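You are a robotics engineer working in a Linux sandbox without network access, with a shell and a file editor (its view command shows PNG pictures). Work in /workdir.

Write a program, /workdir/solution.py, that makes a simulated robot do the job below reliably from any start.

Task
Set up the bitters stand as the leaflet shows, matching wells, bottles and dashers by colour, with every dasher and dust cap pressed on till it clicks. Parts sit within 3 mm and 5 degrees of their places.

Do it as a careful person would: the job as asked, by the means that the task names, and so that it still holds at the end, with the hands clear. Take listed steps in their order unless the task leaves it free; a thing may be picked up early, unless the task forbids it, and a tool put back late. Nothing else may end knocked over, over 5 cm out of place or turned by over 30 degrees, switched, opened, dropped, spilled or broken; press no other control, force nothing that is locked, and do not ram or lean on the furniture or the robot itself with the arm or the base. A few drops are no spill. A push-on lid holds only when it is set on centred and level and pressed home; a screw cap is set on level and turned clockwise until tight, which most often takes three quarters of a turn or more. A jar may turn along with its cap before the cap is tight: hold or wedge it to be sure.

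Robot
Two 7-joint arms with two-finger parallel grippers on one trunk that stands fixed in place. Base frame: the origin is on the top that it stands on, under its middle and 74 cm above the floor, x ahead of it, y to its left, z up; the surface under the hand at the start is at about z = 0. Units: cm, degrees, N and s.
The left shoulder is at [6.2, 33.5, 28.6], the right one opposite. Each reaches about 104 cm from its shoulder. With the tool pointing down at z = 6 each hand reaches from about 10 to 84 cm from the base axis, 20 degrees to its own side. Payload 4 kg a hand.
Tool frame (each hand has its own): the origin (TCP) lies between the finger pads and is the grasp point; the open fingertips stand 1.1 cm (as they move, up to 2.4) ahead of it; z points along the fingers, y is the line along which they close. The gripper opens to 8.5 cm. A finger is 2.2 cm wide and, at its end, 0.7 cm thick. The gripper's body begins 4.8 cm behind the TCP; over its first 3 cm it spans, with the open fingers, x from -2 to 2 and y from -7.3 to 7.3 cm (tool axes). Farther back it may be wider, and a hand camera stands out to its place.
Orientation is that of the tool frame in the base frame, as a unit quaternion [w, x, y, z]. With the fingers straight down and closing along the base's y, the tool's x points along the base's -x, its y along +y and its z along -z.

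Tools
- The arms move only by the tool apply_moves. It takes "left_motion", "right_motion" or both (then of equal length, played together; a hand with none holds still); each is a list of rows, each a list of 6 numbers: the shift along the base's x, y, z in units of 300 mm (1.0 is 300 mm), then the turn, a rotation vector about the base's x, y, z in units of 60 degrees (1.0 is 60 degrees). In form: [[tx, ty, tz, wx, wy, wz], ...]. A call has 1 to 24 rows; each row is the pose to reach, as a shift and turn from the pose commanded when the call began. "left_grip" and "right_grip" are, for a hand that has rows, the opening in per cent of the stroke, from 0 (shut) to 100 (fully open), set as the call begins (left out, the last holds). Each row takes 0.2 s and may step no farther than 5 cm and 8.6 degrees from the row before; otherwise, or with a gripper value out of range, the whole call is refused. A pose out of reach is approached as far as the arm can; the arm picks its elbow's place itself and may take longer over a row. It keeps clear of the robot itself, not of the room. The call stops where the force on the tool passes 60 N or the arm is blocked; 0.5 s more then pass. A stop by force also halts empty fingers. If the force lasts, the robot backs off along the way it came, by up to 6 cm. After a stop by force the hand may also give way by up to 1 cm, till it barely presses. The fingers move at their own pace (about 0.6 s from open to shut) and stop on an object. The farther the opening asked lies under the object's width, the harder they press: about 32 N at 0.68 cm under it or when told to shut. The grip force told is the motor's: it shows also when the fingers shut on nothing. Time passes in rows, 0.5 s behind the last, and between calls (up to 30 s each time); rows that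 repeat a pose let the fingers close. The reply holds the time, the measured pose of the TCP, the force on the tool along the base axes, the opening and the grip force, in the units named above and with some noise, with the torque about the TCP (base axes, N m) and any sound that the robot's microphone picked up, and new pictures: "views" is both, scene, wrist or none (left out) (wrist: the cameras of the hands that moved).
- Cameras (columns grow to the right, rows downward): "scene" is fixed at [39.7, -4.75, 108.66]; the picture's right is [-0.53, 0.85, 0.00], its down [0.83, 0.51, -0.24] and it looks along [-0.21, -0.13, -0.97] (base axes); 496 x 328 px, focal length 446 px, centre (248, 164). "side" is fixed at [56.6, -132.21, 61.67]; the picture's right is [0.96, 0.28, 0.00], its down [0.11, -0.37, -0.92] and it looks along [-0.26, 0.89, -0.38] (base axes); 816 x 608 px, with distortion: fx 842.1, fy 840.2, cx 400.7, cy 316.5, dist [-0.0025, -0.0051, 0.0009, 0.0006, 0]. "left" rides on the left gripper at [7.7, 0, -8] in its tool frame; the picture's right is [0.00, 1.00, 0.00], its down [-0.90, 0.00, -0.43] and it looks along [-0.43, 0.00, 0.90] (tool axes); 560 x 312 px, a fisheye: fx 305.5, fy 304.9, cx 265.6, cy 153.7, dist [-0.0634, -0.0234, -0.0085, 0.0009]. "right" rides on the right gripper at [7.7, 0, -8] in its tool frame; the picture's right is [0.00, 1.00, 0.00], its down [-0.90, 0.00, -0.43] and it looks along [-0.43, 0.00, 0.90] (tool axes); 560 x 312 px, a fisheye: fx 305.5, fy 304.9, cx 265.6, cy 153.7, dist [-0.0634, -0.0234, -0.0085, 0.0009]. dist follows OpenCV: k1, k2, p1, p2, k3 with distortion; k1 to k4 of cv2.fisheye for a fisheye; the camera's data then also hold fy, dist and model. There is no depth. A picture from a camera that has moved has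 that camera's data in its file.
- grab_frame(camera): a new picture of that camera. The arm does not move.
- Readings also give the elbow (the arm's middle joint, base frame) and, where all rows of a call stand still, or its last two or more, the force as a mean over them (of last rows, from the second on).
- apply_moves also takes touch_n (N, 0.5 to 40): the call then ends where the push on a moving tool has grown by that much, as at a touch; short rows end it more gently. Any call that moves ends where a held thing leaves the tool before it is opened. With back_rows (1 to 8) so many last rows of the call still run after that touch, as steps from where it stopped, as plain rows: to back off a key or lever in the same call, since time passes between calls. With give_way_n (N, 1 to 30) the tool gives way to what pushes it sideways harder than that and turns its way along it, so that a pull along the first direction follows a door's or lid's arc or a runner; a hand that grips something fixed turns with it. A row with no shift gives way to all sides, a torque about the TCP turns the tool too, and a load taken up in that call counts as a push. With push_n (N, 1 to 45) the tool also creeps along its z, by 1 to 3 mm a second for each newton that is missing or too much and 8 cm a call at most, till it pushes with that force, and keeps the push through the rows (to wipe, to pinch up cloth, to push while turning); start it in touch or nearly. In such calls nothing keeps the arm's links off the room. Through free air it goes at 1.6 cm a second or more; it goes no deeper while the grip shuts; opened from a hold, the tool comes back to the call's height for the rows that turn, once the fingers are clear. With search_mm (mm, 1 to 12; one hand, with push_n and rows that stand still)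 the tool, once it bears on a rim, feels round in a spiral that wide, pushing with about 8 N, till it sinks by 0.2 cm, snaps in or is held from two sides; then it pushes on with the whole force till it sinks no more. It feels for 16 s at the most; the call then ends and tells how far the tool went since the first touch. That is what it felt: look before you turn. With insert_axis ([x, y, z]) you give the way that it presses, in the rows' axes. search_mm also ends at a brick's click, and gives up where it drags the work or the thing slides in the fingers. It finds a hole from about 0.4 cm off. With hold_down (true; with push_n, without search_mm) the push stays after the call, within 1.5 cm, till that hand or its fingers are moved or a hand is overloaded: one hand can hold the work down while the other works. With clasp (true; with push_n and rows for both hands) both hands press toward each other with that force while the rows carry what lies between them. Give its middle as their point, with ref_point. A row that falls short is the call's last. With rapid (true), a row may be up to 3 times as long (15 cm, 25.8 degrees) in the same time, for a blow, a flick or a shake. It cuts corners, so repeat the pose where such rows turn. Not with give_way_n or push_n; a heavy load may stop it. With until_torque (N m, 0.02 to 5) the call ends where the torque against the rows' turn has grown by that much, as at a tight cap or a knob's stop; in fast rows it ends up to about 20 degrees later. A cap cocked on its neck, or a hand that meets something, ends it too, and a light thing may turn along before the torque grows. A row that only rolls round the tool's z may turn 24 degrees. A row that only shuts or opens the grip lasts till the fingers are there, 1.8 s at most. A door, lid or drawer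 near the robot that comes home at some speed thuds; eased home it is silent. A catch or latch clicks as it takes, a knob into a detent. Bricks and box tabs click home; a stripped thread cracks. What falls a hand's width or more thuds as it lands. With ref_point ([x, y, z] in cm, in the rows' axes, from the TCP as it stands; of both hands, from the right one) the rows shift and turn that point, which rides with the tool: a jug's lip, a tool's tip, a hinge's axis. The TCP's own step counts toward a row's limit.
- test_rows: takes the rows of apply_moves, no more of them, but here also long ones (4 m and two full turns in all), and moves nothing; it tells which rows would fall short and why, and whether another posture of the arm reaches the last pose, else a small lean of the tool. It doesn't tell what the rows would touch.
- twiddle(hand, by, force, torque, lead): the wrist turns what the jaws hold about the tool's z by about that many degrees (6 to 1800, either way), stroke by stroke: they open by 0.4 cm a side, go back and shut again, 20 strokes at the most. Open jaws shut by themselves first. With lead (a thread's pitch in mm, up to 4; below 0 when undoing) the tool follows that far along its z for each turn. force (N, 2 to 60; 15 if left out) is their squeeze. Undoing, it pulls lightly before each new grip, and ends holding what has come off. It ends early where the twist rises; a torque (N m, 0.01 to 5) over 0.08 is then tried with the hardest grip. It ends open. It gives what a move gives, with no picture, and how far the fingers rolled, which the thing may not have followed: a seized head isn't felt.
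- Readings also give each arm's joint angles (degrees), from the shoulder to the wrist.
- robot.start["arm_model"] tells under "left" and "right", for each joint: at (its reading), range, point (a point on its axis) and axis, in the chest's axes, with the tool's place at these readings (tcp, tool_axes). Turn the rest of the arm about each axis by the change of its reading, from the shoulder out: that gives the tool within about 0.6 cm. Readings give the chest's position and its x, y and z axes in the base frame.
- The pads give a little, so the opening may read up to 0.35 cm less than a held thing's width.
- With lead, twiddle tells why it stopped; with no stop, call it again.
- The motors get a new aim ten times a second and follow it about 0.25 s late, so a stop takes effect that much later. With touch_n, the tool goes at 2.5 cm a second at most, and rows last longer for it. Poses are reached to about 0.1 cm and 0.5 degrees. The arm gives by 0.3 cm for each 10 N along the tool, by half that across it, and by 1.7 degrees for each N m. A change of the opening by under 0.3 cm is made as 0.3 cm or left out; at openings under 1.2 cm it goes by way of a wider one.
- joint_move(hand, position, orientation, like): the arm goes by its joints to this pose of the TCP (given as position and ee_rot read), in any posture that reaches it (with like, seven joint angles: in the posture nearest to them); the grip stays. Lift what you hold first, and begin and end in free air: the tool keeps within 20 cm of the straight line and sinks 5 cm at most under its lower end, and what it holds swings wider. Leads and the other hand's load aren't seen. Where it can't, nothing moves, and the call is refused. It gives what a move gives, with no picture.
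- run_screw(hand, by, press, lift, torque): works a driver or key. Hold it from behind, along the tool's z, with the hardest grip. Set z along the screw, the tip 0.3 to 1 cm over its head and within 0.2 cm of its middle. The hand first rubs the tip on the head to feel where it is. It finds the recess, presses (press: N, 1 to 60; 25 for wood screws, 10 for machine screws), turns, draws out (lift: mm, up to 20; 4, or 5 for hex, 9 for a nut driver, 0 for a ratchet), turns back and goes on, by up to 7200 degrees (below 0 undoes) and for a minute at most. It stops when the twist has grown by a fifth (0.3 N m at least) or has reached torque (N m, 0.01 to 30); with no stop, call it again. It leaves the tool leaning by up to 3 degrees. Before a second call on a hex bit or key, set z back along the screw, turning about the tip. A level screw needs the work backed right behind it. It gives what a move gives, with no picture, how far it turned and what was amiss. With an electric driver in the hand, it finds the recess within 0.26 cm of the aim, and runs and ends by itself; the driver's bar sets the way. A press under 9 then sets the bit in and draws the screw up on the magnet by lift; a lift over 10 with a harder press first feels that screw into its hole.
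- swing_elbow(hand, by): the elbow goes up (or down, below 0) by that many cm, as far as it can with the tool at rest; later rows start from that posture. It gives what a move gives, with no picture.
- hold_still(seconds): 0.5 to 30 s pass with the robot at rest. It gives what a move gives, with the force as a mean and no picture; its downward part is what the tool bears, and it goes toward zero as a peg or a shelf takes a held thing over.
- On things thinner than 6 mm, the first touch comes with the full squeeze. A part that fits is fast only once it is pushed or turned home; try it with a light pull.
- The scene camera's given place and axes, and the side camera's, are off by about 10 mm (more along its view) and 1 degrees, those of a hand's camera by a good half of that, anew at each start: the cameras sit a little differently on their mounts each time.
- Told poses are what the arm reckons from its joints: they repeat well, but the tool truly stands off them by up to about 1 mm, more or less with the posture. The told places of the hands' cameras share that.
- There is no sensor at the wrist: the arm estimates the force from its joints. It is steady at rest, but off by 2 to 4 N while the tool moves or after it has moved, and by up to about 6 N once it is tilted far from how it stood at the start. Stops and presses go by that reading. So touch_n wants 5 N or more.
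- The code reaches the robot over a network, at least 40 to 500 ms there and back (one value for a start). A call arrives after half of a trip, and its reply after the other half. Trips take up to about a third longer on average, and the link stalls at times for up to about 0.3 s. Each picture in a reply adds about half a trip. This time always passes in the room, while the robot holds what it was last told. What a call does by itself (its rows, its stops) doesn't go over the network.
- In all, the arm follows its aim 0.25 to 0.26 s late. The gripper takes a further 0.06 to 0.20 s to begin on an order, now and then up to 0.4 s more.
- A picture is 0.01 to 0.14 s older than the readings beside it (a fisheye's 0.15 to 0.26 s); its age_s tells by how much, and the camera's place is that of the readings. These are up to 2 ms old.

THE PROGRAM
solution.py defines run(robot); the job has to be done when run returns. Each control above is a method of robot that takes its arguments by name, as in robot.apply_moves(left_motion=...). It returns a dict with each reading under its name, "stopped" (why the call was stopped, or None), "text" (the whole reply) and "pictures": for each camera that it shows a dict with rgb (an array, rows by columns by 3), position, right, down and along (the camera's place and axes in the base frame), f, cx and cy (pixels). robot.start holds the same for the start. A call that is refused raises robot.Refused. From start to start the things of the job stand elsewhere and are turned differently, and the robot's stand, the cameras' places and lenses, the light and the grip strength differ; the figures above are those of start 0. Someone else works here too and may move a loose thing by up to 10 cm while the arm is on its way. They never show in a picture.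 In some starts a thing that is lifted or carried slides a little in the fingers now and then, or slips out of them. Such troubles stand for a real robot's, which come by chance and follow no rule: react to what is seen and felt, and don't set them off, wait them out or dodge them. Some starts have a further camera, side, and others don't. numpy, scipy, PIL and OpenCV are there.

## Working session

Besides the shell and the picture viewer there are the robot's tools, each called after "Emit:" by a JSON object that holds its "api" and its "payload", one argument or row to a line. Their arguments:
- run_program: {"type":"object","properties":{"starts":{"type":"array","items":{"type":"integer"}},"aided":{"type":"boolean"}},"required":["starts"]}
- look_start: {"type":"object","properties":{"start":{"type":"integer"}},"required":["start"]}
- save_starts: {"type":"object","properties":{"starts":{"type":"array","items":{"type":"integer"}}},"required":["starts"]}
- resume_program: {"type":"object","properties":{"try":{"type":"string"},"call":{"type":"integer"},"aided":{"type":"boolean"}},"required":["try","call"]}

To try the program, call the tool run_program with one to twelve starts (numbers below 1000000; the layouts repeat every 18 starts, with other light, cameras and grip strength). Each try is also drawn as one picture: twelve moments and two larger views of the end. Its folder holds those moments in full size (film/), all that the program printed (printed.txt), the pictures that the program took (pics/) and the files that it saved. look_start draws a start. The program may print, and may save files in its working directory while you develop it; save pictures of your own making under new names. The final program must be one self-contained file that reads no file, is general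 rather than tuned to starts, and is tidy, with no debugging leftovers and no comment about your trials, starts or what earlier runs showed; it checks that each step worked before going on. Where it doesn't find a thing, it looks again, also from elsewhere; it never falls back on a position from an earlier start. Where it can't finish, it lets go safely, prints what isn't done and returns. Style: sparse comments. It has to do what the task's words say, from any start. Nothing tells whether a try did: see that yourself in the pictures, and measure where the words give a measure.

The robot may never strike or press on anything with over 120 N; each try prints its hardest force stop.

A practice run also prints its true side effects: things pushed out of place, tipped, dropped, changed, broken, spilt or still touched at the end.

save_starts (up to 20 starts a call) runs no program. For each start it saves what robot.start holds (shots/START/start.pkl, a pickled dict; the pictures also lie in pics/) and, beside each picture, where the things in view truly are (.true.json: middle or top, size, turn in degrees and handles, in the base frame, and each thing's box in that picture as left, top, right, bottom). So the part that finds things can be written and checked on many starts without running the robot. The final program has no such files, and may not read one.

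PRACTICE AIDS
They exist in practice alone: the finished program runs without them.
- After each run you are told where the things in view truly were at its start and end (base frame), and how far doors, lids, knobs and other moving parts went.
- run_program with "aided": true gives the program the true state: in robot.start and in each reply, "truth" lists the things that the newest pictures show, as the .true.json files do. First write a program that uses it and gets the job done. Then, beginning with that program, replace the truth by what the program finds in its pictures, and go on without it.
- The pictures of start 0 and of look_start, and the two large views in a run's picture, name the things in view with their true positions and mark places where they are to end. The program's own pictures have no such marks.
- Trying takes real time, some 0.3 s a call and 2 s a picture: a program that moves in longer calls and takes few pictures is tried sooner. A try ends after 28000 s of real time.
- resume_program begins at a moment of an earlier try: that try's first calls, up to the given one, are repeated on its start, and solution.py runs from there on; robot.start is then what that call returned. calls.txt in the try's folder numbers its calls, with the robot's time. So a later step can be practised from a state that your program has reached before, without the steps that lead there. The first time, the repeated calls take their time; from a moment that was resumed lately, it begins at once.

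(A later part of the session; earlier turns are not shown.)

Emit:
{"api": "run_program", "payload": {
  "starts": [110,111,115,116,118,120,125]
}}

```text
start 110: the program ran to its end; ended at 939 s after 482 calls; force stops 0; side effects: none; picture: runs/040_start110/film.png
truly, at the start (base frame, cm): bitters stand middle [39.9, -2.1, 2.1], turned 90.0 degrees; red bitters bottle middle [28.3, 5.6, 6.8], turned 19.0 degrees; green bitters bottle middle [36.5, 23.6, 6.8], turned -39.0 degrees; yellow bitters bottle middle [14.8, 20.4, 6.8], turned 63.0 degrees; purple bitters bottle middle [24.5, 15.8, 6.8], turned 35.0 degrees; red dasher middle [8.7, -20.8, 3.0], turned 108.0 degrees; dust cap middle [27.3, -16.0, 1.1], turned 77.0 degrees; green dasher middle [25.3, -7.5, 3.0], turned 15.0 degrees; dust cap middle [42.8, -31.2, 1.1], turned 54.0 degrees; yellow dasher middle [15.6, -32.7, 3.0], turned -167.0 degrees; dust cap middle [41.0, -20.5, 1.1], turned 104.0 degrees; purple dasher middle [16.2, -13.3, 3.0], turned 33.0 degrees; dust cap middle [33.3, -29.2, 1.1], turned -86.0 degrees; leaflet middle [58.6, -5.5, 13.3], turned -85.0 degrees; nozzle middle [36.3, -58.6, 2.5], turned 172.0 degrees; nozzle rest middle [36.3, -59.5, 0.7], turned -90.0 degrees
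truly, at the end (base frame, cm): bitters stand middle [39.9, -2.1, 2.1], turned 90.0 degrees; red bitters bottle middle [39.9, -13.2, 8.0], turned 18.0 degrees; green bitters bottle middle [39.9, -5.8, 8.0], turned -39.0 degrees; yellow bitters bottle middle [40.0, 1.6, 8.0], turned 63.0 degrees; purple bitters bottle middle [40.0, 9.0, 8.0], turned 35.0 degrees; red dasher middle [39.9, -13.2, 16.3], turned 108.0 degrees; dust cap middle [39.9, -13.2, 18.9], turned 77.0 degrees; green dasher middle [39.9, -5.8, 16.3], turned 14.0 degrees; dust cap middle [40.0, 1.6, 18.9], turned 70.0 degrees; yellow dasher middle [40.0, 1.6, 16.3], turned -122.0 degrees; dust cap middle [40.0, 9.0, 18.9], turned 104.0 degrees; purple dasher middle [40.0, 9.0, 16.3], turned 34.0 degrees; dust cap middle [39.9, -5.8, 18.9], turned -87.0 degrees
[482] end: home 12, sim 938s real 1225s cpu 88s

start 111: the program ran to its end; ended at 909 s after 487 calls; force stops 0; side effects: none; picture: runs/040_start111/film.png
truly, at the start (base frame, cm): bitters stand middle [32.0, -3.2, 2.1], turned -88.0 degrees; red bitters bottle middle [12.8, 13.1, 6.8], turned 125.0 degrees; green bitters bottle middle [26.7, 33.0, 6.8], turned 97.0 degrees; yellow bitters bottle middle [8.5, 24.3, 6.8], turned -171.0 degrees; purple bitters bottle middle [39.3, 19.9, 6.8], turned -46.0 degrees; red dasher middle [29.1, -22.8, 3.0], turned -155.0 degrees; dust cap middle [41.7, -18.9, 1.1], turned 123.0 degrees; green dasher middle [21.3, -9.8, 3.0], turned 75.0 degrees; dust cap middle [39.3, -36.8, 1.1], turned -154.0 degrees; yellow dasher middle [30.4, -34.9, 1.3], turned -91.0 degrees; dust cap middle [51.2, -22.6, 1.1], turned -123.0 degrees; purple dasher middle [16.1, -18.4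, 3.0], turned 147.0 degrees; dust cap middle [37.4, -27.3, 1.1], turned -175.0 degrees; leaflet middle [58.5, 3.0, 13.3], turned -95.0 degrees; nozzle middle [36.3, -58.6, 2.5], turned 172.0 degrees; blue button middle [27.6, -54.0, 0.9], turned -90.0 degrees
truly, at the end (base frame, cm): bitters stand middle [32.0, -3.2, 2.1], turned -88.0 degrees; red bitters bottle middle [31.5, 7.9, 8.0], turned 125.0 degrees; green bitters bottle middle [32.0, 0.5, 8.0], turned 98.0 degrees; yellow bitters bottle middle [32.2, -6.9, 8.0], turned -171.0 degrees; purple bitters bottle middle [32.6, -14.3, 8.0], turned -61.0 degrees; red dasher middle [31.5, 7.9, 16.3], turned -171.0 degrees; dust cap middle [31.5, 7.9, 18.9], turned 123.0 degrees; green dasher middle [32.0, 0.5, 16.3], turned 74.0 degrees; dust cap middle [32.0, 0.5, 18.9], turned -154.0 degrees; yellow dasher middle [32.2, -6.9, 16.3], turned 20.0 degrees; dust cap middle [32.6, -14.3, 18.9], turned -48.0 degrees; purple dasher middle [32.6, -14.3, 16.3], turned 146.0 degrees; dust cap middle [32.2, -6.9, 18.9], turned -177.0 degrees
[487] end: home 12, sim 909s real 1197s cpu 87s

start 115: the program ran to its end; ended at 820 s after 505 calls; force stops 0; side effects: none; picture: runs/040_start115/film.png
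truly, at the start (base frame, cm): bitters stand middle [31.6, -3.4, 2.1], turned -94.0 degrees; red bitters bottle middle [8.6, 9.1, 6.8], turned -8.0 degrees; green bitters bottle middle [31.4, 35.1, 6.8], turned -18.0 degrees; yellow bitters bottle middle [20.6, 30.7, 6.8], turned 70.0 degrees; purple bitters bottle middle [27.2, 19.2, 6.8], turned 111.0 degrees; red dasher middle [22.3, -19.9, 3.6], turned 90.0 degrees; dust cap middle [38.9, -14.1, 1.1], turned -127.0 degrees; green dasher middle [15.9, -8.5, 3.0], turned 96.0 degrees; dust cap middle [28.6, -24.4, 1.1], turned -123.0 degrees; yellow dasher middle [13.8, -28.1, 1.3], turned -97.0 degrees; dust cap middle [51.4, -16.2, 1.1], turned 70.0 degrees; purple dasher middle [13.3, -15.4, 3.0], turned -148.0 degrees; dust cap middle [43.6, -19.3, 1.1], turned 83.0 degrees; leaflet middle [49.7, 15.1, 13.3], turned -91.0 degrees; nozzle middle [36.3, -48.6, 2.5], turned 172.0 degrees; nozzle rest middle [36.3, -49.5, 0.7], turned -90.0 degrees
truly, at the end (base frame, cm): bitters stand middle [31.6, -3.4, 2.1], turned -94.0 degrees; red bitters bottle middle [32.4, 7.6, 8.0], turned -22.0 degrees; green bitters bottle middle [32.0, 0.2, 8.0], turned -18.0 degrees; yellow bitters bottle middle [31.3, -7.2, 8.0], turned 26.0 degrees; purple bitters bottle middle [30.8, -14.5, 8.0], turned 110.0 degrees; red dasher middle [32.4, 7.6, 16.3], turned 90.0 degrees; dust cap middle [31.3, -7.2, 18.9], turned -127.0 degrees; green dasher middle [32.0, 0.2, 16.3], turned 110.0 degrees; dust cap middle [30.8, -14.5, 18.9], turned -124.0 degrees; yellow dasher middle [31.3, -7.2, 16.3], turned 79.0 degrees; dust cap middle [32.4, 7.6, 18.9], turned 69.0 degrees; purple dasher middle [30.8, -14.5, 16.3], turned -149.0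 degrees; dust cap middle [32.0, 0.2, 18.9], turned 83.0 degrees
[505] end: home 12, sim 820s real 1240s cpu 104s

start 116: the program ran to its end; ended at 773 s after 472 calls; force stops 0; side effects: none; picture: runs/040_start116/film.png
truly, at the start (base frame, cm): bitters stand middle [36.4, -9.4, 2.1], turned -102.0 degrees; red bitters bottle middle [18.0, 12.1, 6.8], turned 101.0 degrees; green bitters bottle middle [33.4, 29.5, 6.8], turned -2.0 degrees; yellow bitters bottle middle [18.2, 35.0, 6.8], turned -16.0 degrees; purple bitters bottle middle [34.4, 17.0, 6.8], turned 136.0 degrees; red dasher middle [18.4, -26.3, 3.0], turned -15.0 degrees; dust cap middle [36.5, -27.6, 1.1], turned -44.0 degrees; green dasher middle [25.0, -3.9, 3.0], turned 141.0 degrees; dust cap middle [37.8, -38.3, 1.1], turned -34.0 degrees; yellow dasher middle [28.3, -46.4, 1.3], turned -163.0 degrees; dust cap middle [42.0, -28.9, 1.1], turned 108.0 degrees; purple dasher middle [22.5, -15.0, 3.0], turned 16.0 degrees; dust cap middle [45.3, -32.9, 1.1], turned -133.0 degrees; leaflet middle [61.3, -7.9, 13.3], turned -92.0 degrees; nozzle middle [36.3, -58.6, 2.5], turned 172.0 degrees; blue button middle [27.6, -54.0, 0.9], turned -90.0 degrees
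truly, at the end (base frame, cm): bitters stand middle [36.4, -9.4, 2.1], turned -102.0 degrees; red bitters bottle middle [38.8, 1.4, 8.0], turned 116.0 degrees; green bitters bottle middle [37.2, -5.8, 8.0], turned -2.0 degrees; yellow bitters bottle middle [35.7, -13.0, 8.0], turned 30.0 degrees; purple bitters bottle middle [34.0, -20.3, 8.0], turned 121.0 degrees; red dasher middle [38.8, 1.4, 16.3], turned 3.0 degrees; dust cap middle [34.0, -20.3, 18.9], turned 2.0 degrees; green dasher middle [37.2, -5.8, 16.3], turned 142.0 degrees; dust cap middle [35.7, -13.0, 18.9], turned -53.0 degrees; yellow dasher middle [35.7, -13.0, 16.3], turned 86.0 degrees; dust cap middle [37.2, -5.8, 18.9], turned 108.0 degrees; purple dasher middle [34.0, -20.3, 16.3], turned 17.0 degrees; dust cap middle [38.8, 1.4, 18.9], turned -133.0 degrees
[472] end: home 12, sim 773s real 1066s cpu 75s

start 118: the program ran to its end; ended at 877 s after 577 calls; force stops 0; side effects: none; picture: runs/040_start118/film.png
truly, at the start (base frame, cm): bitters stand middle [41.2, 7.2, 2.1], turned -8.0 degrees; red bitters bottle middle [26.0, -12.1, 6.8], turned 8.0 degrees; green bitters bottle middle [12.8, -8.4, 6.8], turned -126.0 degrees; yellow bitters bottle middle [8.0, -16.7, 6.8], turned 73.0 degrees; purple bitters bottle middle [15.3, -0.1, 6.8], turned 12.0 degrees; red dasher middle [50.2, -5.4, 3.6], turned 178.0 degrees; dust cap middle [57.5, -10.7, 1.1], turned -100.0 degrees; green dasher middle [55.1, -15.1, 3.0], turned 94.0 degrees; dust cap middle [63.7, -0.7, 1.1], turned 155.0 degrees; yellow dasher middle [64.2, -8.8, 3.0], turned 72.0 degrees; dust cap middle [67.7, 10.6, 1.1], turned -14.0 degrees; purple dasher middle [43.2, -14.7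, 1.4], turned 2.0 degrees; dust cap middle [71.3, 19.1, 1.1], turned 106.0 degrees; leaflet middle [42.3, 28.0, 13.3], turned 11.0 degrees; drying block middle [47.3, -5.3, 1.0], turned -2.0 degrees
truly, at the end (base frame, cm): bitters stand middle [41.2, 7.2, 2.1], turned -8.0 degrees; red bitters bottle middle [30.3, 8.8, 8.0], turned -25.0 degrees; green bitters bottle middle [37.6, 7.7, 8.0], turned -126.0 degrees; yellow bitters bottle middle [44.9, 6.8, 8.0], turned 71.0 degrees; purple bitters bottle middle [52.3, 5.6, 8.0], turned 12.0 degrees; red dasher middle [30.3, 8.8, 16.3], turned 178.0 degrees; dust cap middle [30.3, 8.8, 18.9], turned -103.0 degrees; green dasher middle [37.6, 7.7, 16.3], turned 109.0 degrees; dust cap middle [37.6, 7.7, 18.9], turned 156.0 degrees; yellow dasher middle [44.9, 6.8, 16.3], turned 73.0 degrees; dust cap middle [44.9, 6.8, 18.9], turned 1.0 degrees; purple dasher middle [52.3, 5.6, 16.3], turned 146.0 degrees; dust cap middle [52.3, 5.6, 18.9], turned 105.0 degrees
[131] Setback: the red bottle slipped out of the fingers.
[577] end: home 12, sim 877s real 1327s cpu 107s

start 120: the program ran to its end; ended at 904 s after 553 calls; force stops 0; side effects: none; picture: runs/040_start120/film.png
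truly, at the start (base frame, cm): bitters stand middle [36.0, -15.6, 2.1], turned -84.0 degrees; red bitters bottle middle [11.8, 5.8, 6.8], turned -86.0 degrees; green bitters bottle middle [39.8, 22.5, 6.8], turned -61.0 degrees; yellow bitters bottle middle [12.2, 18.0, 6.8], turned 106.0 degrees; purple bitters bottle middle [26.1, 5.0, 6.8], turned 4.0 degrees; red dasher middle [26.3, -32.8, 1.4], turned -92.0 degrees; dust cap middle [32.9, -41.8, 1.1], turned 75.0 degrees; green dasher middle [28.1, -21.2, 1.4], turned -60.0 degrees; dust cap middle [38.8, -39.8, 1.1], turned 58.0 degrees; yellow dasher middle [28.7, -37.6, 3.0], turned 50.0 degrees; dust cap middle [46.2, -44.7, 1.1], turned -178.0 degrees; purple dasher middle [18.6, -29.4, 3.6], turned 85.0 degrees; dust cap middle [27.3, -49.2, 1.1], turned -24.0 degrees; leaflet middle [56.3, -20.4, 13.3], turned -90.0 degrees; nozzle middle [36.3, -68.6, 2.5], turned 172.0 degrees; blue button middle [27.6, -64.0, 0.9], turned -90.0 degrees
truly, at the end (base frame, cm): bitters stand middle [36.0, -15.6, 2.1], turned -84.0 degrees; red bitters bottle middle [34.8, -4.4, 8.0], turned -71.0 degrees; green bitters bottle middle [35.7, -11.9, 8.0], turned -61.0 degrees; yellow bitters bottle middle [36.5, -19.3, 8.0], turned 106.0 degrees; purple bitters bottle middle [37.3, -26.6, 8.0], turned 4.0 degrees; red dasher middle [34.8, -4.4, 16.3], turned -99.0 degrees; dust cap middle [36.5, -19.3, 18.9], turned 90.0 degrees; green dasher middle [35.7, -11.9, 16.3], turned -81.0 degrees; dust cap middle [34.8, -4.4, 18.9], turned 57.0 degrees; yellow dasher middle [36.5, -19.3, 16.3], turned 50.0 degrees; dust cap middle [37.3, -26.6, 18.9], turned -132.0 degrees; purple dasher middle [37.3, -26.6, 16.3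], turned 85.0 degrees; dust cap middle [35.7, -11.9, 18.9], turned -9.0 degrees
[553] end: home 12, sim 904s real 1311s cpu 95s

start 125: the program ran to its end; ended at 865 s after 601 calls; force stops 0; side effects: none; picture: runs/040_start125/film.png
truly, at the start (base frame, cm): bitters stand middle [47.4, 5.0, 2.1], turned 4.0 degrees; red bitters bottle middle [27.6, -24.6, 6.8], turned -80.0 degrees; green bitters bottle middle [11.4, 5.1, 6.8], turned 90.0 degrees; yellow bitters bottle middle [6.2, -15.6, 6.8], turned -166.0 degrees; purple bitters bottle middle [25.4, 9.7, 6.8], turned 126.0 degrees; red dasher middle [74.9, -4.7, 3.0], turned -14.0 degrees; dust cap middle [54.2, -2.6, 1.1], turned -120.0 degrees; green dasher middle [50.5, -2.6, 1.3], turned 2.0 degrees; dust cap middle [76.3, 0.5, 1.1], turned 148.0 degrees; yellow dasher middle [68.5, -9.3, 3.6], turned -173.0 degrees; dust cap middle [70.6, -2.9, 1.1], turned -76.0 degrees; purple dasher middle [56.0, -2.9, 1.3], turned -1.0 degrees; dust cap middle [71.8, 9.1, 1.1], turned -129.0 degrees; leaflet middle [46.5, 28.0, 13.3], turned 0.0 degrees; drying block middle [59.9, -10.3, 1.0], turned 7.0 degrees
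truly, at the end (base frame, cm): bitters stand middle [47.4, 5.0, 2.1], turned 4.0 degrees; red bitters bottle middle [36.4, 4.2, 8.0], turned -80.0 degrees; green bitters bottle middle [43.8, 4.7, 8.0], turned 89.0 degrees; yellow bitters bottle middle [51.1, 5.3, 8.0], turned -166.0 degrees; purple bitters bottle middle [58.5, 5.9, 8.0], turned 127.0 degrees; red dasher middle [36.4, 4.2, 16.3], turned -59.0 degrees; dust cap middle [43.8, 4.7, 18.9], turned -116.0 degrees; green dasher middle [43.8, 4.7, 16.3], turned -19.0 degrees; dust cap middle [58.5, 5.9, 18.9], turned 134.0 degrees; yellow dasher middle [51.1, 5.3, 16.3], turned -174.0 degrees; dust cap middle [51.1, 5.3, 18.9], turned -76.0 degrees; purple dasher middle [58.5, 5.9, 16.3], turned 56.0 degrees; dust cap middle [36.4, 4.2, 18.9], turned -129.0 degrees
[601] end: home 12, sim 865s real 1277s cpu 88s
```

```bash
cd /workdir && cat src/10_base.py src/20_arm.py
```

```text
"""Sets up the bitters stand: bottles into their wells, then the dashers, then the dust caps.

Lengths are in cm, angles in degrees. A pose of the tool is (x, y, z, yaw, tilt).
"""
import contextlib
import itertools
from dataclasses import dataclass, field, replace
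from functools import cache, cached_property, partial

import cv2
import numpy as np
from scipy import ndimage, optimize, spatial
from scipy.spatial.transform import Rotation

UP = np.array([0.0, 0.0, 1.0])
STROKE = 8.5
SHUT = 0.35  # an opening under this holds nothing
FINGERTIP = 2.4  # how far the shut fingertips stand ahead of the TCP
MOST_SETBACKS = 6  # in a row
MOST_SHIFTS = 8
MOST_TILT = 62
SURE = 0.66  # the merit of a match that leaves no doubt
COLOURS = ("red", "green", "yellow", "purple")
WELLS = np.array([-11.1, -3.7, 3.7, 11.1])
STAND = np.array([29.6, 7.4, 4.2])
BLOCK = np.array([21.8, 4.8, 2.0])
HOLES = np.array([-8.7, -2.9, 2.9, 8.7])
LEAFLET = np.array([42.0, 19.3, 26.5])


DEBUG = {}  # dev
LOG = lambda *a: None  # dev
class Trouble(Exception):
    """A step did not work."""


class NoWay(Trouble):
    """An arm has no free way to a pose."""


class Rethink(Exception):
    """A part is in another posture than the plan was made for."""


@dataclass(frozen=True)
class Kind:
    name: str
    skin: tuple  # (height, radius, height, radius, material) of its pieces; no material: its own colour
    balls: tuple  # (height, radius) of balls that enclose it
    radius: float  # of its widest piece
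    middle: float  # height of the middle of that piece
    hold: float  # height at which the pads take it
    depth: float  # how far that place lies ahead of the TCP
    width: float  # what the opening reads there
    slide: float  # how far it can slide down between the pads before it falls
    seat: float  # height of its foot when it is home
    entry: float  # how far it sinks from the rim to the seat
    play: float  # how far off centre it still goes in
    least: float  # the least merit with which it is found on the table
    match: float  # what its colours and outlines score at the least when it is home
    rests: tuple = (0.0,)  # heights at which its foot may stand at first

    @property
    def height(self):
        return self.skin[-1][2]


BOTTLE = Kind("bottle",
              skin=((0.8, 2.35, 7.9, 2.35, None), (8.5, 2.35, 10.7, 1.1, "glass"), (10.7, 1.1, 13.5, 1.1, "glass")),
              balls=((2, 2.6), (4, 2.6), (6, 2.6), (7.6, 2.6), (9.6, 1.9), (11.2, 1.4), (12.6, 1.5)),
              radius=2.35, middle=4.4, hold=12.3, depth=1.05, width=2.37, slide=2.45,
              seat=1.2, entry=3.0, play=0.15, least=0.4, match=0.5)
DASHER = Kind("dasher",
              skin=((1.4, 0.75, 1.4, 1.35, None), (1.4, 1.35, 2.5, 1.35, None), (2.5, 1.35, 2.5, 0.95, None),
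                    (2.5, 0.95, 3.5, 0.34, "steel"), (3.5, 0.34, 5.9, 0.34, "steel")),
              balls=((0.7, 0.95), (1.95, 1.45), (3.5, 0.6), (4.5, 0.55), (5.5, 0.55)),
              radius=1.35, middle=1.95, hold=1.95, depth=1.7, width=2.62, slide=1.25,
              seat=13.3, entry=1.4, play=0.1, least=0.53, match=0.85, rests=(0.0, 0.6))
CAP = Kind("dust cap",
           skin=((0.0, 0.0, 0.0, 0.64, None), (0.0, 0.64, 2.1, 0.64, None), (2.1, 0.64, 2.1, 0.0, None)),
           balls=((0.55, 0.8), (1.55, 0.8)),
           radius=0.64, middle=1.05, hold=1.2, depth=1.7, width=1.28, slide=1.55,
           seat=17.8, entry=1.4, play=0.07, least=SURE, match=0.95)
KINDS = (BOTTLE, DASHER, CAP)


@dataclass(eq=False)
class Part:
    kind: Kind
    colour: str
    foot: np.ndarray
    axis: np.ndarray = field(default_factory=UP.copy)

    def __str__(self):
        return f"{self.colour} {self.kind.name}"

    @property
    def upright(self):
        return self.axis[2] > 0.9

    @property
    def in_block(self):
        return self.kind is DASHER and self.upright and 0.3 < self.foot[2] < 1.0

    @property
    def ground(self):
        """The height of what it rests on."""
        return BLOCK[2] if self.in_block else STAND[2] * (self.balls()[:, 2].min() > STAND[2])

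    @property
    def lying(self):
        return abs(self.axis[2]) < 0.9

    @property
    def endwise(self):
        """For a part given in the tool frame: whether the pads are on its two ends."""
        return abs(self.axis[1]) > 0.7

    @property
    def width(self):
        """For a part given in the tool frame: how far it keeps the pads apart."""
        if self.kind is BOTTLE and length(self.centre) < 5:
            return 2 * BOTTLE.radius
        return self.kind.height if self.endwise else self.kind.width

    @property
    def centre(self):
        return self.at(self.kind.middle)

    def at(self, height):
        return self.foot + np.multiply.outer(height, self.axis)

    def reversed(self, height):
        """The part turned end for end about the point at a height."""
        return replace(self, foot=self.at(2 * height), axis=-self.axis)

    def balls(self):
        heights, radii = np.transpose(self.kind.balls)
        return np.c_[self.at(heights), radii]


def length(v):
    return np.linalg.norm(v, axis=-1)


def unit(v):
    return v / np.maximum(length(v), 1e-9)[..., None]


def dot(a, b):
    return np.sum(a * b, -1)


def heading(deg):
    a = np.radians(deg)
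    return np.stack([np.cos(a), np.sin(a), 0 * a], -1)


def bearing(v):
    return np.degrees(np.arctan2(v[..., 1], v[..., 0]))


def angle_about(axis, a, b):
    return np.degrees(np.arctan2(dot(np.cross(a, b), axis), dot(a, b)))


def grid(*ranges):
    return np.stack(np.meshgrid(*ranges, indexing="ij"), -1).reshape(-1, len(ranges)).astype(float)


def gap_to(balls, points):
    """How far points lie from the nearest ball, seen from above."""
    distances, nearest = spatial.KDTree(balls[:, :2]).query(points[..., :2], 4)
    return (distances - balls[nearest, 3]).min(-1)


def gap_between(a, b):
    return (length(a[:, None, :3] - b[:, :3]) - a[:, 3:] - b[:, 3]).min()


def placed(place, points):
    """Points given in the frame of a place (x, y, yaw), in the base frame; many places give many sets."""
    place, points = np.asarray(place, float)[..., None, :], np.asarray(points, float)
    along = heading(place[..., 2])
    return (place * [1, 1, 0] + points[:, :1] * along + points[:, 1:2] * np.cross(UP, along)
            + points[:, 2:] * UP)


def attitude(poses):
    """Tool axes as columns. The camera looks along the yaw; a positive tilt raises its side."""
    h, tilt = heading(poses[..., 3]), np.radians(poses[..., 4:])
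    c, s = np.cos(tilt), np.sin(tilt)
    return np.stack([s * UP - c * h, np.cross(UP, h), -s * h - c * UP], -1)


def shifted(pose, by):
    return pose + np.r_[by, 0, 0]


def drawn_back(pose, by):
    return shifted(pose, -by * attitude(pose)[:, 2])


def apart(a, b):
    """How far two poses are from each other, with ten degrees for a cm."""
    return length((a - b) * [1, 1, 1, 0.1, 0.1])


def rotvec(matrix):
    return Rotation.from_matrix(matrix).as_rotvec(degrees=True)


def rotation(vec):
    return Rotation.from_rotvec(vec, degrees=True).as_matrix()


def between(poses, step, turn=7.8):
    """Poses along a chain of straight legs, without the first, eased in and out."""
    poses = np.array(poses, float)
    legs = np.diff(poses, axis=0)
    rows = np.r_[0, np.cumsum(np.maximum(length(legs[:, :3]) / step, length(legs[:, 3:]) / turn) + 1e-6)]
    count = int(np.ceil(rows[-1])) + (2 if rows[-1] > 2 else 0)
    ramp = np.minimum(np.arange(1, count + 1), np.arange(count, 0, -1))
    marks = np.cumsum(np.minimum(ramp, 3))
    return np.stack([np.interp(marks / marks[-1] * rows[-1], rows, p) for p in poses.T], -1)
class Arm:
    """One arm, kept in its elbow-up posture."""

    def __init__(self, robot, name):
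        self.robot, self.name = robot, name
        self.reply = start = robot.start
        model = start["arm_model"][name]
        points = np.array(model["point"]) @ np.array(start["chest axes"]) + start["chest position"]
        self.shoulder = points[1]
        self.upper = length(points[3] - points[1])
        self.fore = length(points[5] - points[3])
        self.hand = length(np.subtract(model["tcp"], model["point"][5]))
        self.sense = -np.sign(np.dot(model["axis"][6], model["tool_axes"][2]))
        self.mount = np.zeros(6)  # how the camera sits off its told place
        self.gain = np.ones(3)  # what takes out the camera's colour cast
        self.load = None  # the part in the fingers, in the tool frame
        self.stride = 40  # how far the wrist may turn in one call, for that swings the elbow aside
        self.clicks = 0
        self.bumps = []  # poses at which it met something
        self.sync()

    def read(self, what):
        return np.array(self.reply[f"{self.name}_{what}"])

    @property
    def tcp(self):
        return self.read("position")

    @property
    def axes(self):
        return Rotation.from_quat(np.roll(self.read("ee_rot"), -1)).as_matrix()

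    @property
    def opening(self):
        return float(self.read("opening"))

    def carried(self):
        return replace(self.load, foot=self.tcp + self.axes @ self.load.foot, axis=self.axes @ self.load.axis)

    def sync(self):
        """Take the measured pose for the commanded one."""
        self.aim, self.aim_axes = self.tcp, self.axes
        yaw = bearing(self.axes[:, 1]) - 90
        self.pose = np.r_[self.tcp, yaw, np.degrees(np.arctan2(self.axes[2, 0], -self.axes[2, 2]))]
        wound = self.azimuth(self.pose) + 180 + self.sense * self.read("joint angles")[6]
        self.pose[3] += 360 * np.round((wound - yaw) / 360)

    def wrist(self, poses):
        return poses[..., :3] - self.hand * attitude(poses)[..., 2]

    def azimuth(self, poses):
        return bearing(self.wrist(poses) - self.shoulder)

    def unwound(self, poses):
        """The same poses with the yaw that the last joint can turn to."""
        poses = np.array(poses, float)
        azimuth = self.azimuth(poses)
        poses[..., 3] = azimuth + (poses[..., 3] - azimuth) % 360
        return poses

    def elbow(self, poses):
        span = self.wrist(poses) - self.shoulder
        d = length(span)[..., None]
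        along = (self.upper ** 2 - self.fore ** 2 + d ** 2) / (2 * d)
        out = np.sqrt(np.maximum(self.upper ** 2 - along ** 2, 0))
        return self.shoulder + along * span / d + out * unit(UP - span * span[..., 2:] / d ** 2)

    def joints(self, poses):
        wrist, elbow, axes = self.wrist(poses), self.elbow(poses), attitude(poses)
        span, upper, fore = wrist - self.shoulder, elbow - self.shoulder, unit(wrist - elbow)
        across, hinge = unit(np.cross(UP, span)), unit(np.cross(fore, axes[..., 2]))
        return np.array([self.sense * bearing(span), angle_about(across, UP, upper), 0 * span[..., 0],
                         angle_about(across, upper, fore), -self.sense * angle_about(fore, across, hinge),
                         angle_about(hinge, fore, axes[..., 2]),
                         -self.sense * angle_about(axes[..., 2], -hinge, axes[..., 1])])

    def slack(self, poses):
        """How far inside its range the arm is at each pose, in degrees or the like."""
        turn, lean, _, fold, swivel, bend, twist = self.joints(poses)
        reach = length(self.wrist(poses) - self.shoulder)
        return np.min([150 - abs(turn), 3 * (lean - 5), 2 * (141 - fold), 4 * (self.upper + self.fore - 2 - reach),
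                       75 - abs(swivel), bend - 18, 113 - bend, 160 - abs(twist)], 0)

    def lifted(self, pose, height=0.0):
        """The pose raised to a height, and drawn in or out as far as the reach needs it."""
        pose = np.r_[pose[:2], max(height, pose[2]), pose[3:]]
        outward = heading(self.azimuth(pose))
        tries = np.array([shifted(pose, d * outward) for d in sorted(range(-24, 13, 2), key=abs)])
        return tries[np.argmax(self.slack(tries) > 0)]

    def untangle(self):
        """Come back from a posture with the upper arm turned round."""
        if self.read("joint angles")[1] > 0:
            return
        LOG("untangle", self.name, self.read("joint angles"), self.joints(self.pose))  # dev
        try:
            self.reply = self.robot.joint_move(hand=self.name, position=self.tcp.tolist(),
                                               orientation=self.read("ee_rot").tolist(),
                                               like=self.joints(self.pose).tolist())
        except self.robot.Refused as refusal:
            print(f"The {self.name} arm keeps its posture: {refusal}")
        LOG("   ->", self.read("joint angles"))  # dev
        self.sync()

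    def lift_elbow(self):
        if length(self.read("elbow") - self.elbow(self.pose)) > 4.5:
            with contextlib.suppress(self.robot.Refused):
                self.reply = self.robot.swing_elbow(hand=self.name, by=20)

    def rows(self, poses):
        turns = rotvec(attitude(poses) @ self.aim_axes.T)
        for last, turn in zip(turns, turns[1:]):
            if length(turn - last) > 180:
                turn -= 360 * unit(turn)
        return {f"{self.name}_motion": np.c_[(poses[:, :3] - self.aim) / 30, turns / 60].tolist()}

    def can_follow(self, path):
        marks = np.linspace(0, len(path) - 1, min(len(path), 24)).round().astype(int)
        try:
            return "fall short" not in self.robot.test_rows(**self.rows(path[marks]))["text"]
        except self.robot.Refused:
            return True

    def send(self, poses, grip=None, pressing=False, **options):
        """Run one call; tells whether it came to its end without a touch."""
        if grip is not None:
            options[f"{self.name}_grip"] = float(np.clip(grip / STROKE * 100, 0, 100))
        try:
            self.reply = self.robot.apply_moves(**self.rows(poses), **options)
        except self.robot.Refused as refusal:
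            raise Trouble(f"a move of the {self.name} arm was refused: {refusal}") from refusal
        stopped, lines = self.reply["stopped"], self.reply["text"].splitlines()
        self.clicks += any(line.startswith("heard") and "snap" in line for line in lines)
        if self.load and self.opening < SHUT or "left the tool" in str(stopped):
            raise Trouble(f"the {self.load or 'load'} slipped out of the fingers")
        leant = next((line for line in lines if self.name in line and "leant on" in line), None)
        if stopped and "as much as was asked" in stopped and not leant:
            self.pose = poses[np.argmin(abs(poses[:, 2] - self.tcp[2]))].copy()
            self.pose[2] = self.tcp[2]
            self.aim, self.aim_axes = self.pose[:3] - 0.025 * self.push() * UP, attitude(self.pose)
            return False
        miss, twist = self.tcp - poses[-1, :3], rotvec(self.axes @ attitude(poses[-1]).T)
        if leant or stopped or not pressing and (length(miss) > 0.8 or length(twist) > 2.5):
            self.back_off(np.vstack([self.pose, poses]))
            raise NoWay(f"the {self.name} arm did not get there: {leant or stopped or 'it fell short'}")
        self.pose = poses[-1].copy()
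        self.aim, self.aim_axes = self.pose[:3].copy(), attitude(self.pose)
        if not pressing:
            self.aim += 0.3 * miss
            self.aim_axes = rotation(0.3 * twist) @ self.aim_axes
        return True

    def back_off(self, way):
        """Go back along a way on which the arm met something."""
        self.sync()
        self.bumps.append(self.pose.copy())
        passed = max(np.argmin(apart(way, self.pose)), 1)
        path = between([self.pose, *way[:passed][::-1]], 3.0)
        with contextlib.suppress(self.robot.Refused):
            for rows in np.array_split(path, len(path) // 24 + 1):
                self.reply = self.robot.apply_moves(**self.rows(rows))
                self.sync()

    def push(self):
        return float(self.read("contact_force")[2])

    def follow(self, path, grip=None, **options):
        path = np.vstack([path, path[-1]])
        turn = abs(np.diff(np.c_[path[:, 3] - self.azimuth(path), path[:, 4]], axis=0)).sum()
        for rows in np.array_split(path, int(np.ceil(max(len(path) / 24, turn / self.stride)))):
            if not self.send(rows, grip, **options):
                return False
            if turn > 10:
                self.lift_elbow()
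            grip = None
        return True

    def move(self, pose, step=3.0, **options):
        return self.follow(between([self.pose, pose], step), **options)

    def grip(self, opening, **options):
        self.send(np.array([self.pose] * 3), grip=opening, **options)

    def lower(self, pose, force, step):
        """Go to a pose with care; tells whether the tool met something on the way."""
        count = int(length(pose[:3] - self.pose[:3]) / step) + 1
        return not self.follow(np.linspace(self.pose, pose, count + 1)[1:], touch_n=force, pressing=True)
```

View /workdir/runs/040_start118/film.png

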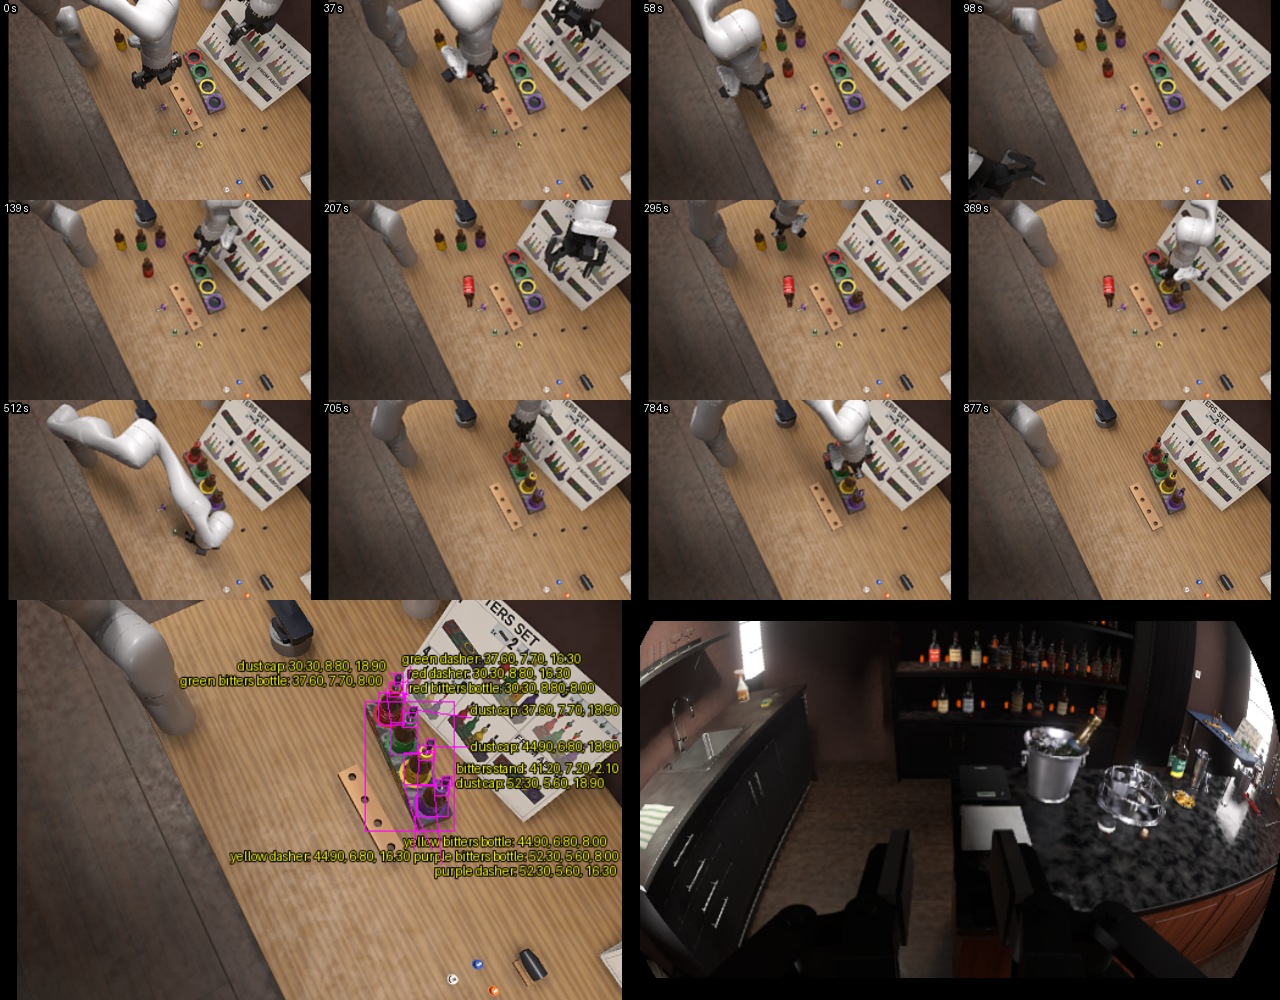

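```bash
cd /workdir && cat src/30_picture.py src/35_fixtures.py
```

```text
WOOD = np.array([140.0, 115.0, 88.0])


def ramp(x, zero, one):
    return np.clip((x - zero) / (one - zero), 0, 1)


def wood_gain(images):
    """Channel gains that bring a camera's view of the table top to its usual colour."""
    pixels = np.vstack([image[::3, ::3].reshape(-1, 3) for image in images]) + 1.0
    r, g, b = pixels.T
    return WOOD / np.median(pixels[(r > 70) & (r > 1.08 * g) & (r < 1.55 * g) & (g > 1.15 * b) & (g < 1.75 * b)], 0)


class Picture:
    """A picture of a hand's camera."""

    def __init__(self, arm, data):
        self.arm, self.data = arm, data
        self.told = np.array([data["right"], data["down"], data["along"]], float)
        self.tcp, self.axes, self.opening = arm.tcp, arm.axes, arm.opening
        self.load = arm.carried().balls() if arm.load else np.zeros((0, 4))
        self.depth = None

    @cached_property
    def rgb(self):
        return cv2.GaussianBlur((self.data["rgb"] * self.arm.gain).astype(np.float32), (0, 0), 0.65)

    @cached_property
    def maps(self):
        """How much each pixel looks like each material, from 0 to 1."""
        hue, saturation, value = cv2.split(cv2.cvtColor(self.rgb, cv2.COLOR_RGB2HSV))
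        chroma = saturation * value

        def hues(a, b, c, d):
            turned = (hue - a) % 360 + a
            return ramp(turned, a, b) * ramp(turned, d, c)

        vivid = ramp(saturation, 0.12, 0.24) * ramp(chroma, 6, 14)
        brown = hues(18, 25, 37, 43) * ramp(saturation, 0.1, 0.18)
        maps = {
            "red": hues(-25, -14, 11, 17) * vivid * ramp(chroma, 20, 38),
            "green": hues(62, 82, 165, 190) * vivid,
            "yellow": hues(36, 42, 62, 72) * vivid * ramp(chroma, 25, 45),
            "purple": hues(235, 252, 320, 345) * vivid,
            "glass": hues(4, 13, 30, 42) * ramp(saturation, 0.25, 0.4) * ramp(value, 110, 80),
            "steel": ramp(chroma, 40, 22),
            "black": ramp(chroma, 26, 14) * ramp(value, 135, 100),
            "hole": ramp(value, 105, 65),
            "paper": ramp(saturation, 0.2, 0.12) * ramp(value, 70, 105),
            "brown": brown,
            "wood": brown * ramp(value, 45, 70),
        }
        return {material: look.astype(np.float16) for material, look in maps.items()}

    @property
    def position(self):
        return self.data["position"] + self.arm.mount[:3] @ self.told

    def project(self, points, mount=None):
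        mount, data = self.arm.mount if mount is None else mount, self.data
        local = ((points - data["position"]) @ self.told.T - mount[:3]) @ rotation(mount[3:])
        aside = np.hypot(local[..., 0], local[..., 1]) + 1e-9
        angle = np.minimum(np.arctan2(aside, local[..., 2]), 1.25)
        scale = angle * np.polyval([*data["dist"][::-1], 1], angle ** 2) / aside
        return local[..., :2] * scale[..., None] * [data["f"], data["fy"]] + [data["cx"], data["cy"]]

    def cover(self, balls):
        """Note how far away the hand and the given balls block the view."""
        height, width = self.data["rgb"].shape[:2]
        self.depth = np.zeros((height, width), np.float32)
        cv2.circle(self.depth, (int(self.data["cx"]), int(self.data["cy"])), int(0.9 * self.data["f"]), 1000.0, -1)
        distances, pixels = length(balls[:, :3] - self.position), self.project(balls[:, :3])
        for i in np.argsort(-distances):
            if distances[i] > 2 * balls[i, 3] and abs(pixels[i] - [width / 2, height / 2]).max() < 1.08 * self.data["f"]:
                size = self.data["f"] * balls[i, 3] / distances[i]
                cv2.circle(self.depth, pixels[i].round().astype(int), int(size + 1), float(distances[i]), -1)
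        for (low, high), side in itertools.product(hand_boxes(self.opening)[:3], (-1, 1)):
            corners = grid(*np.c_[low - 0.15, high + 0.15]) * [1, side, 1]
            outline = cv2.convexHull(self.project(self.tcp + corners @ self.axes.T).astype(np.int32))
            cv2.fillConvexPoly(self.depth, outline, 0.0)
        self.depth[[0, -1]] = self.depth[:, [0, -1]] = 0
        return self

    def locate(self, points):
        """The pixel (row, column) of each point, and whether the point is in view."""
        pixels = np.clip(self.project(points).round().astype(int), 0, np.subtract(self.depth.shape[::-1], 1))
        index = pixels[..., 1], pixels[..., 0]
        return index, length(points - self.position) < self.depth[index]

    def edges(self, points, outside, material, reach):
        """Where an outline truly runs near the expected one: which points show, their pixels and normals."""
        pixels = self.project(points)
        normals = unit(np.gradient(pixels, axis=0)[:, ::-1] * [1, -1])
        normals *= np.sign(dot(normals, self.project(outside) - pixels))[:, None]
        steps = np.arange(-reach - 2, reach + 2.1, 0.5)
        lines = (pixels[:, None] + steps[:, None] * normals[:, None]).astype(np.float32)
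        colours = cv2.remap(self.rgb, lines, None, cv2.INTER_LINEAR)
        columns, rows = np.clip(lines.round().astype(int), 0, np.subtract(self.depth.shape[::-1], 1)).T
        inside = self.maps[material][rows, columns].T.astype(np.float32)
        contrast = length(colours[:, 4:] - colours[:, :-4])
        peak = (contrast[:, 1:-1] >= contrast[:, :-2]) & (contrast[:, 1:-1] > contrast[:, 2:])
        merit = peak * np.sqrt(contrast[:, 1:-1]) * (0.1 + inside[:, :-6]) * np.exp(-(steps[3:-3] / reach) ** 2)
        best, row = merit.argmax(1) + 1, np.arange(len(points))
        before, top, after = (contrast[row, best + i] for i in (-1, 0, 1))
        shift = steps[best + 2] + 0.25 * (before - after) / np.minimum(before - 2 * top + after, -1e-6)
        good = (merit.max(1) > 0) & (top > 10) & self.locate(points)[1]
        return good, (pixels + shift[:, None] * normals)[good], normals[good]
class Plane:
    """Square cells over the table."""

    def __init__(self, cell, x=(-10, 90), y=(-70, 70)):
        self.cell, self.origin = cell, np.array([x[0], y[0], 0.0])
        xs, ys = np.arange(*x, cell), np.arange(*y, cell)
        self.points = grid(xs, ys, [0]).reshape(len(xs), len(ys), 3)

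    def views(self, pictures, height):
        """For each picture, the pixel of each cell at a height, and how well it is seen."""
        points = self.points + height * UP
        for picture in pictures:
            index, seen = picture.locate(points)
            steep = (picture.position[2] - height) / length(points - picture.position)
            yield picture, index, (seen * ramp(steep, 0.35, 0.7)).astype(np.float32)

    def average(self, pictures, material, height, doubt=0.5):
        """How much each cell looks like a material at a height, and how often it was seen."""
        total, seen = 0, 0
        for picture, index, weight in self.views(pictures, height):
            total, seen = total + picture.maps[material][index] * weight, seen + weight
        return total / (seen + doubt), seen

    def ring(self, inner, outer):
        """A filter that averages over a ring."""
        steps = np.arange(-int(outer / self.cell), int(outer / self.cell) + 1) * self.cell
        radius = np.hypot(steps, steps[:, None])
        kernel = ((radius >= inner) & (radius <= outer)).astype(np.float32)
        return kernel / kernel.sum()

    def best_row(self, scores, offsets):
        """The place (x, y, yaw) of a row of features whose scores add up best, and their mean."""
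        best = (-np.inf, None)
        for yaw in np.arange(0, 360, 2.0):
            steps = np.round(np.outer(offsets, heading(yaw)[:2]) / self.cell).astype(int)
            total = sum(np.roll(score, -step, (0, 1)) for score, step in zip(scores, steps))
            if total.max() > best[0]:
                best = total.max(), np.r_[self.points.reshape(-1, 3)[total.argmax(), :2], yaw]
        return best[1], best[0] / len(offsets)


def ring_scores(plane, picture, index, weight):
    band, hole = plane.ring(2.65, 3.4), plane.ring(0, 2.0)
    seen = cv2.filter2D(weight, -1, band)
    scores = []
    for colour in COLOURS:
        flat = picture.maps[colour][index] * weight
        scores.append((cv2.filter2D(flat, -1, band) - 1.5 * cv2.filter2D(flat, -1, hole)) / np.maximum(seen, 0.6))
    return np.array(scores), seen


def find_stand(pictures):
    plane, total, seen = Plane(0.4), 0, 0.5
    for view in plane.views(pictures, STAND[2]):
        scores, weight = ring_scores(plane, *view)
        total, seen = total + ndimage.maximum_filter(scores, (1, 5, 5)) * weight, seen + weight
    place, score = plane.best_row(total / seen, WELLS)
    LOG("stand", place, score)  # dev
    return place if score > 0.2 else None


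def ring_middles(pictures, stand):
    """Sights of the rings' middles: picture, point in the stand's frame, pixel, directions that count."""
    sights = []
    for picture, colour in itertools.product(pictures, COLOURS):
        middle = np.array([[WELLS[COLOURS.index(colour)], 0, STAND[2]]])
        x, y, _ = placed(stand, middle)[0]
        plane = Plane(0.15, (x - 6, x + 6), (y - 6, y + 6))
        scores, seen = ring_scores(plane, *next(plane.views([picture], STAND[2])))
        score = scores[COLOURS.index(colour)] * (seen > 0.6) * (length(plane.points - [x, y, 0]) < 2.4)
        if score.max() > 0.5:
            pixel = picture.project(plane.points.reshape(-1, 3)[score.argmax()] + STAND[2] * UP)
            sights.append((picture, middle, pixel, np.eye(2)))
    return sights


def fit_stand(pictures, stand, arm=None):
    """The stand's exact place, and the share of its rings' edges that agree; None if too few are in view.

    With an arm, the mount of its camera is fitted too.
    """
    def solve(sights, scale):
        def misses(x):
            parts = [dot(p.project(placed(x[:3], points), x[3:] if arm else None) - pixels, normals)
                     for p, points, pixels, normals in sights]
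            return np.concatenate(parts + [(x[:3] - stand) * [6, 6, 2], x[3:] * 0.5])

        fit = optimize.least_squares(misses, np.r_[stand, arm.mount if arm else []], loss="cauchy", f_scale=scale)
        if arm:
            arm.mount = fit.x[3:]
        return fit.x[:3], (abs(fit.fun) < 1).sum() - len(fit.x)

    if arm:
        stand, _ = solve(ring_middles(pictures, stand), 2.0)
    for reach in (5, 3, 2, 2):
        sights, expected = [], 0
        for picture, colour, radii in itertools.product(pictures, COLOURS, ((2.62, 2.57), (3.42, 3.47))):
            middle = [WELLS[COLOURS.index(colour)], 0, STAND[2]]
            points, outside = (middle + r * heading(np.arange(0, 360, 10)) for r in radii)
            good, pixels, normals = picture.edges(placed(stand, points), placed(stand, outside), colour, reach)
            expected += picture.locate(placed(stand, points))[1].sum()
            if good.any():
                sights.append((picture, points[good], pixels, normals))
        if expected < 30:
            return stand, None
        stand, agreeing = solve(sights, 0.5)
    LOG("fit_stand", stand, arm.mount.round(2).tolist() if arm else "", expected, round(agreeing / expected, 2))  # dev
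    return stand, agreeing / expected


def find_leaflet(pictures, stand):
    """The leaflet's place, from the edges of its page; it stands beside the stand."""
    def frame(margin):
        across, up = LEAFLET[0] / 2 + margin, margin / 30
        return np.vstack([leaflet_face(np.linspace(-19, 19, 12), [-up, 1 + up]),
                          leaflet_face([-across, across], np.linspace(0.05, 0.95, 8))])

    def best(places, margin):
        points = placed(places, np.vstack([frame(-margin), frame(margin)]))
        facing = 0.45 * UP - 0.89 * heading(places[:, 2] + 90)
        total, count = 0, 30
        for picture in pictures:
            index, seen = picture.locate(points)
            front = dot(unit(picture.position - points.mean(1)), facing) > 0.15
            inner, outer = np.split(picture.maps["paper"][index].astype(np.float32), 2, 1)
            seen = np.logical_and(*np.split(seen, 2, 1)) * front[:, None]
            total, count = total + ((inner - outer) * seen).sum(1), count + seen.sum(1)
        return places[np.argmax(total / count)], np.max(total / count)

    offsets = grid(np.arange(-30, 31, 3), np.arange(10, 41, 2.5), np.arange(-30, 31, 6))
    sides = [np.c_[placed(stand + [0, 0, turn], offsets * [1, 1, 0])[:, :2], offsets[:, 2] + stand[2] + turn]
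             for turn in (0, 180)]
    place, score = best(np.vstack(sides), 2.0)
    for margin in (1.2, 0.6):
        steps = np.arange(-3, 4) * margin / 2
        place, _ = best(place + grid(steps, steps, 2 * steps), margin)
    LOG("leaflet", place, score)  # dev
    return place if score > 0.25 else None


def find_wall(pictures, leaflet):
    """The wall's normal and distance; it is taken to rise from the table's edge behind the leaflet."""
    plane = Plane(1.0, (-20, 100), (-80, 80))
    wood, _ = plane.average(pictures, "wood", 0, 0.1)
    top = np.vstack([plane.points[ndimage.binary_opening(wood > 0.6, iterations=2)],
                     placed(leaflet, [[0, LEAFLET[1] / 2, 0]])])
    normals = heading(leaflet[2] + 90 + np.arange(-20, 21))
    distances = (top @ normals.T).max(0)
    nearest = np.argmin(distances - normals[:, :2] @ leaflet[:2])
    return normals[nearest], distances[nearest] + 2


def survey_table(pictures, balls):
    """Bare spots of the table top, and balls round unknown things on it."""
    plane = Plane(1.0)
    wood, seen = plane.average(pictures, "wood", 0, 0.1)
    bare = (wood > 0.6) & (seen > 0.8)
    other = (wood < 0.3) & (seen > 0.8) & (gap_to(balls, plane.points) > 1.5)
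    other &= ndimage.distance_transform_edt(~bare) < 2.5
    other &= ndimage.binary_erosion(ndimage.binary_fill_holes(wood > 0.3))
    room = ndimage.distance_transform_edt(np.pad(bare | (gap_to(balls, plane.points) < 1.5), 1))[1:-1, 1:-1]
    clutter = [np.c_[plane.points[other] + z * UP, np.full(other.sum(), 1.2)] for z in (1, 3)]
    return plane.points[bare & (room > 7)], np.vstack(clutter)


def find_tall_things(pictures, balls):
    """A fence of balls round large white things, such as other leaflets, up to where the table shows behind them."""
    plane, heights = Plane(2.5, (15, 105), (-85, 85)), np.arange(1, LEAFLET[2] + 1, 2.5)
    solid = np.array([plane.average(pictures, "wood", z, 0.1)[0] < 0.5 for z in heights])
    near = ndimage.distance_transform_edt(solid[0]) < 5
    solid[0] &= gap_to(balls, plane.points) > 5
    white = ndimage.binary_opening(solid[0] & (plane.average(pictures, "paper", 0, 0.1)[0] > 0.5))
    solid[0] = ndimage.binary_dilation(white, iterations=5, mask=solid[0])
    solid = np.logical_and.accumulate(solid)
    fence = solid & near & ~ndimage.binary_erosion(solid, border_value=1) & (np.indices(solid.shape).sum(0) % 2 == 0)
    points = (plane.points + np.multiply.outer(heights, UP)[:, None, None])[fence]
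    return np.c_[points, np.full(len(points), 3.0)]


def find_block(pictures, dashers):
    """The drying block's place, from its row of holes, empty or not."""
    plane = Plane(0.3)
    dark, _ = plane.average(pictures, "hole", BLOCK[2])
    score = cv2.filter2D(dark, -1, plane.ring(0, 0.6)) - 2 * cv2.filter2D(dark, -1, plane.ring(1.1, 1.8))
    for dasher in dashers:
        score[length(plane.points[..., :2] - dasher.foot[:2]) < 0.4] = 0.5
    score = ndimage.gaussian_filter(ndimage.maximum_filter(score, 2), 1)
    place, score = plane.best_row([score] * len(HOLES), HOLES)
    LOG("block", place, score)  # dev
    return place if score > 0.25 else None
```

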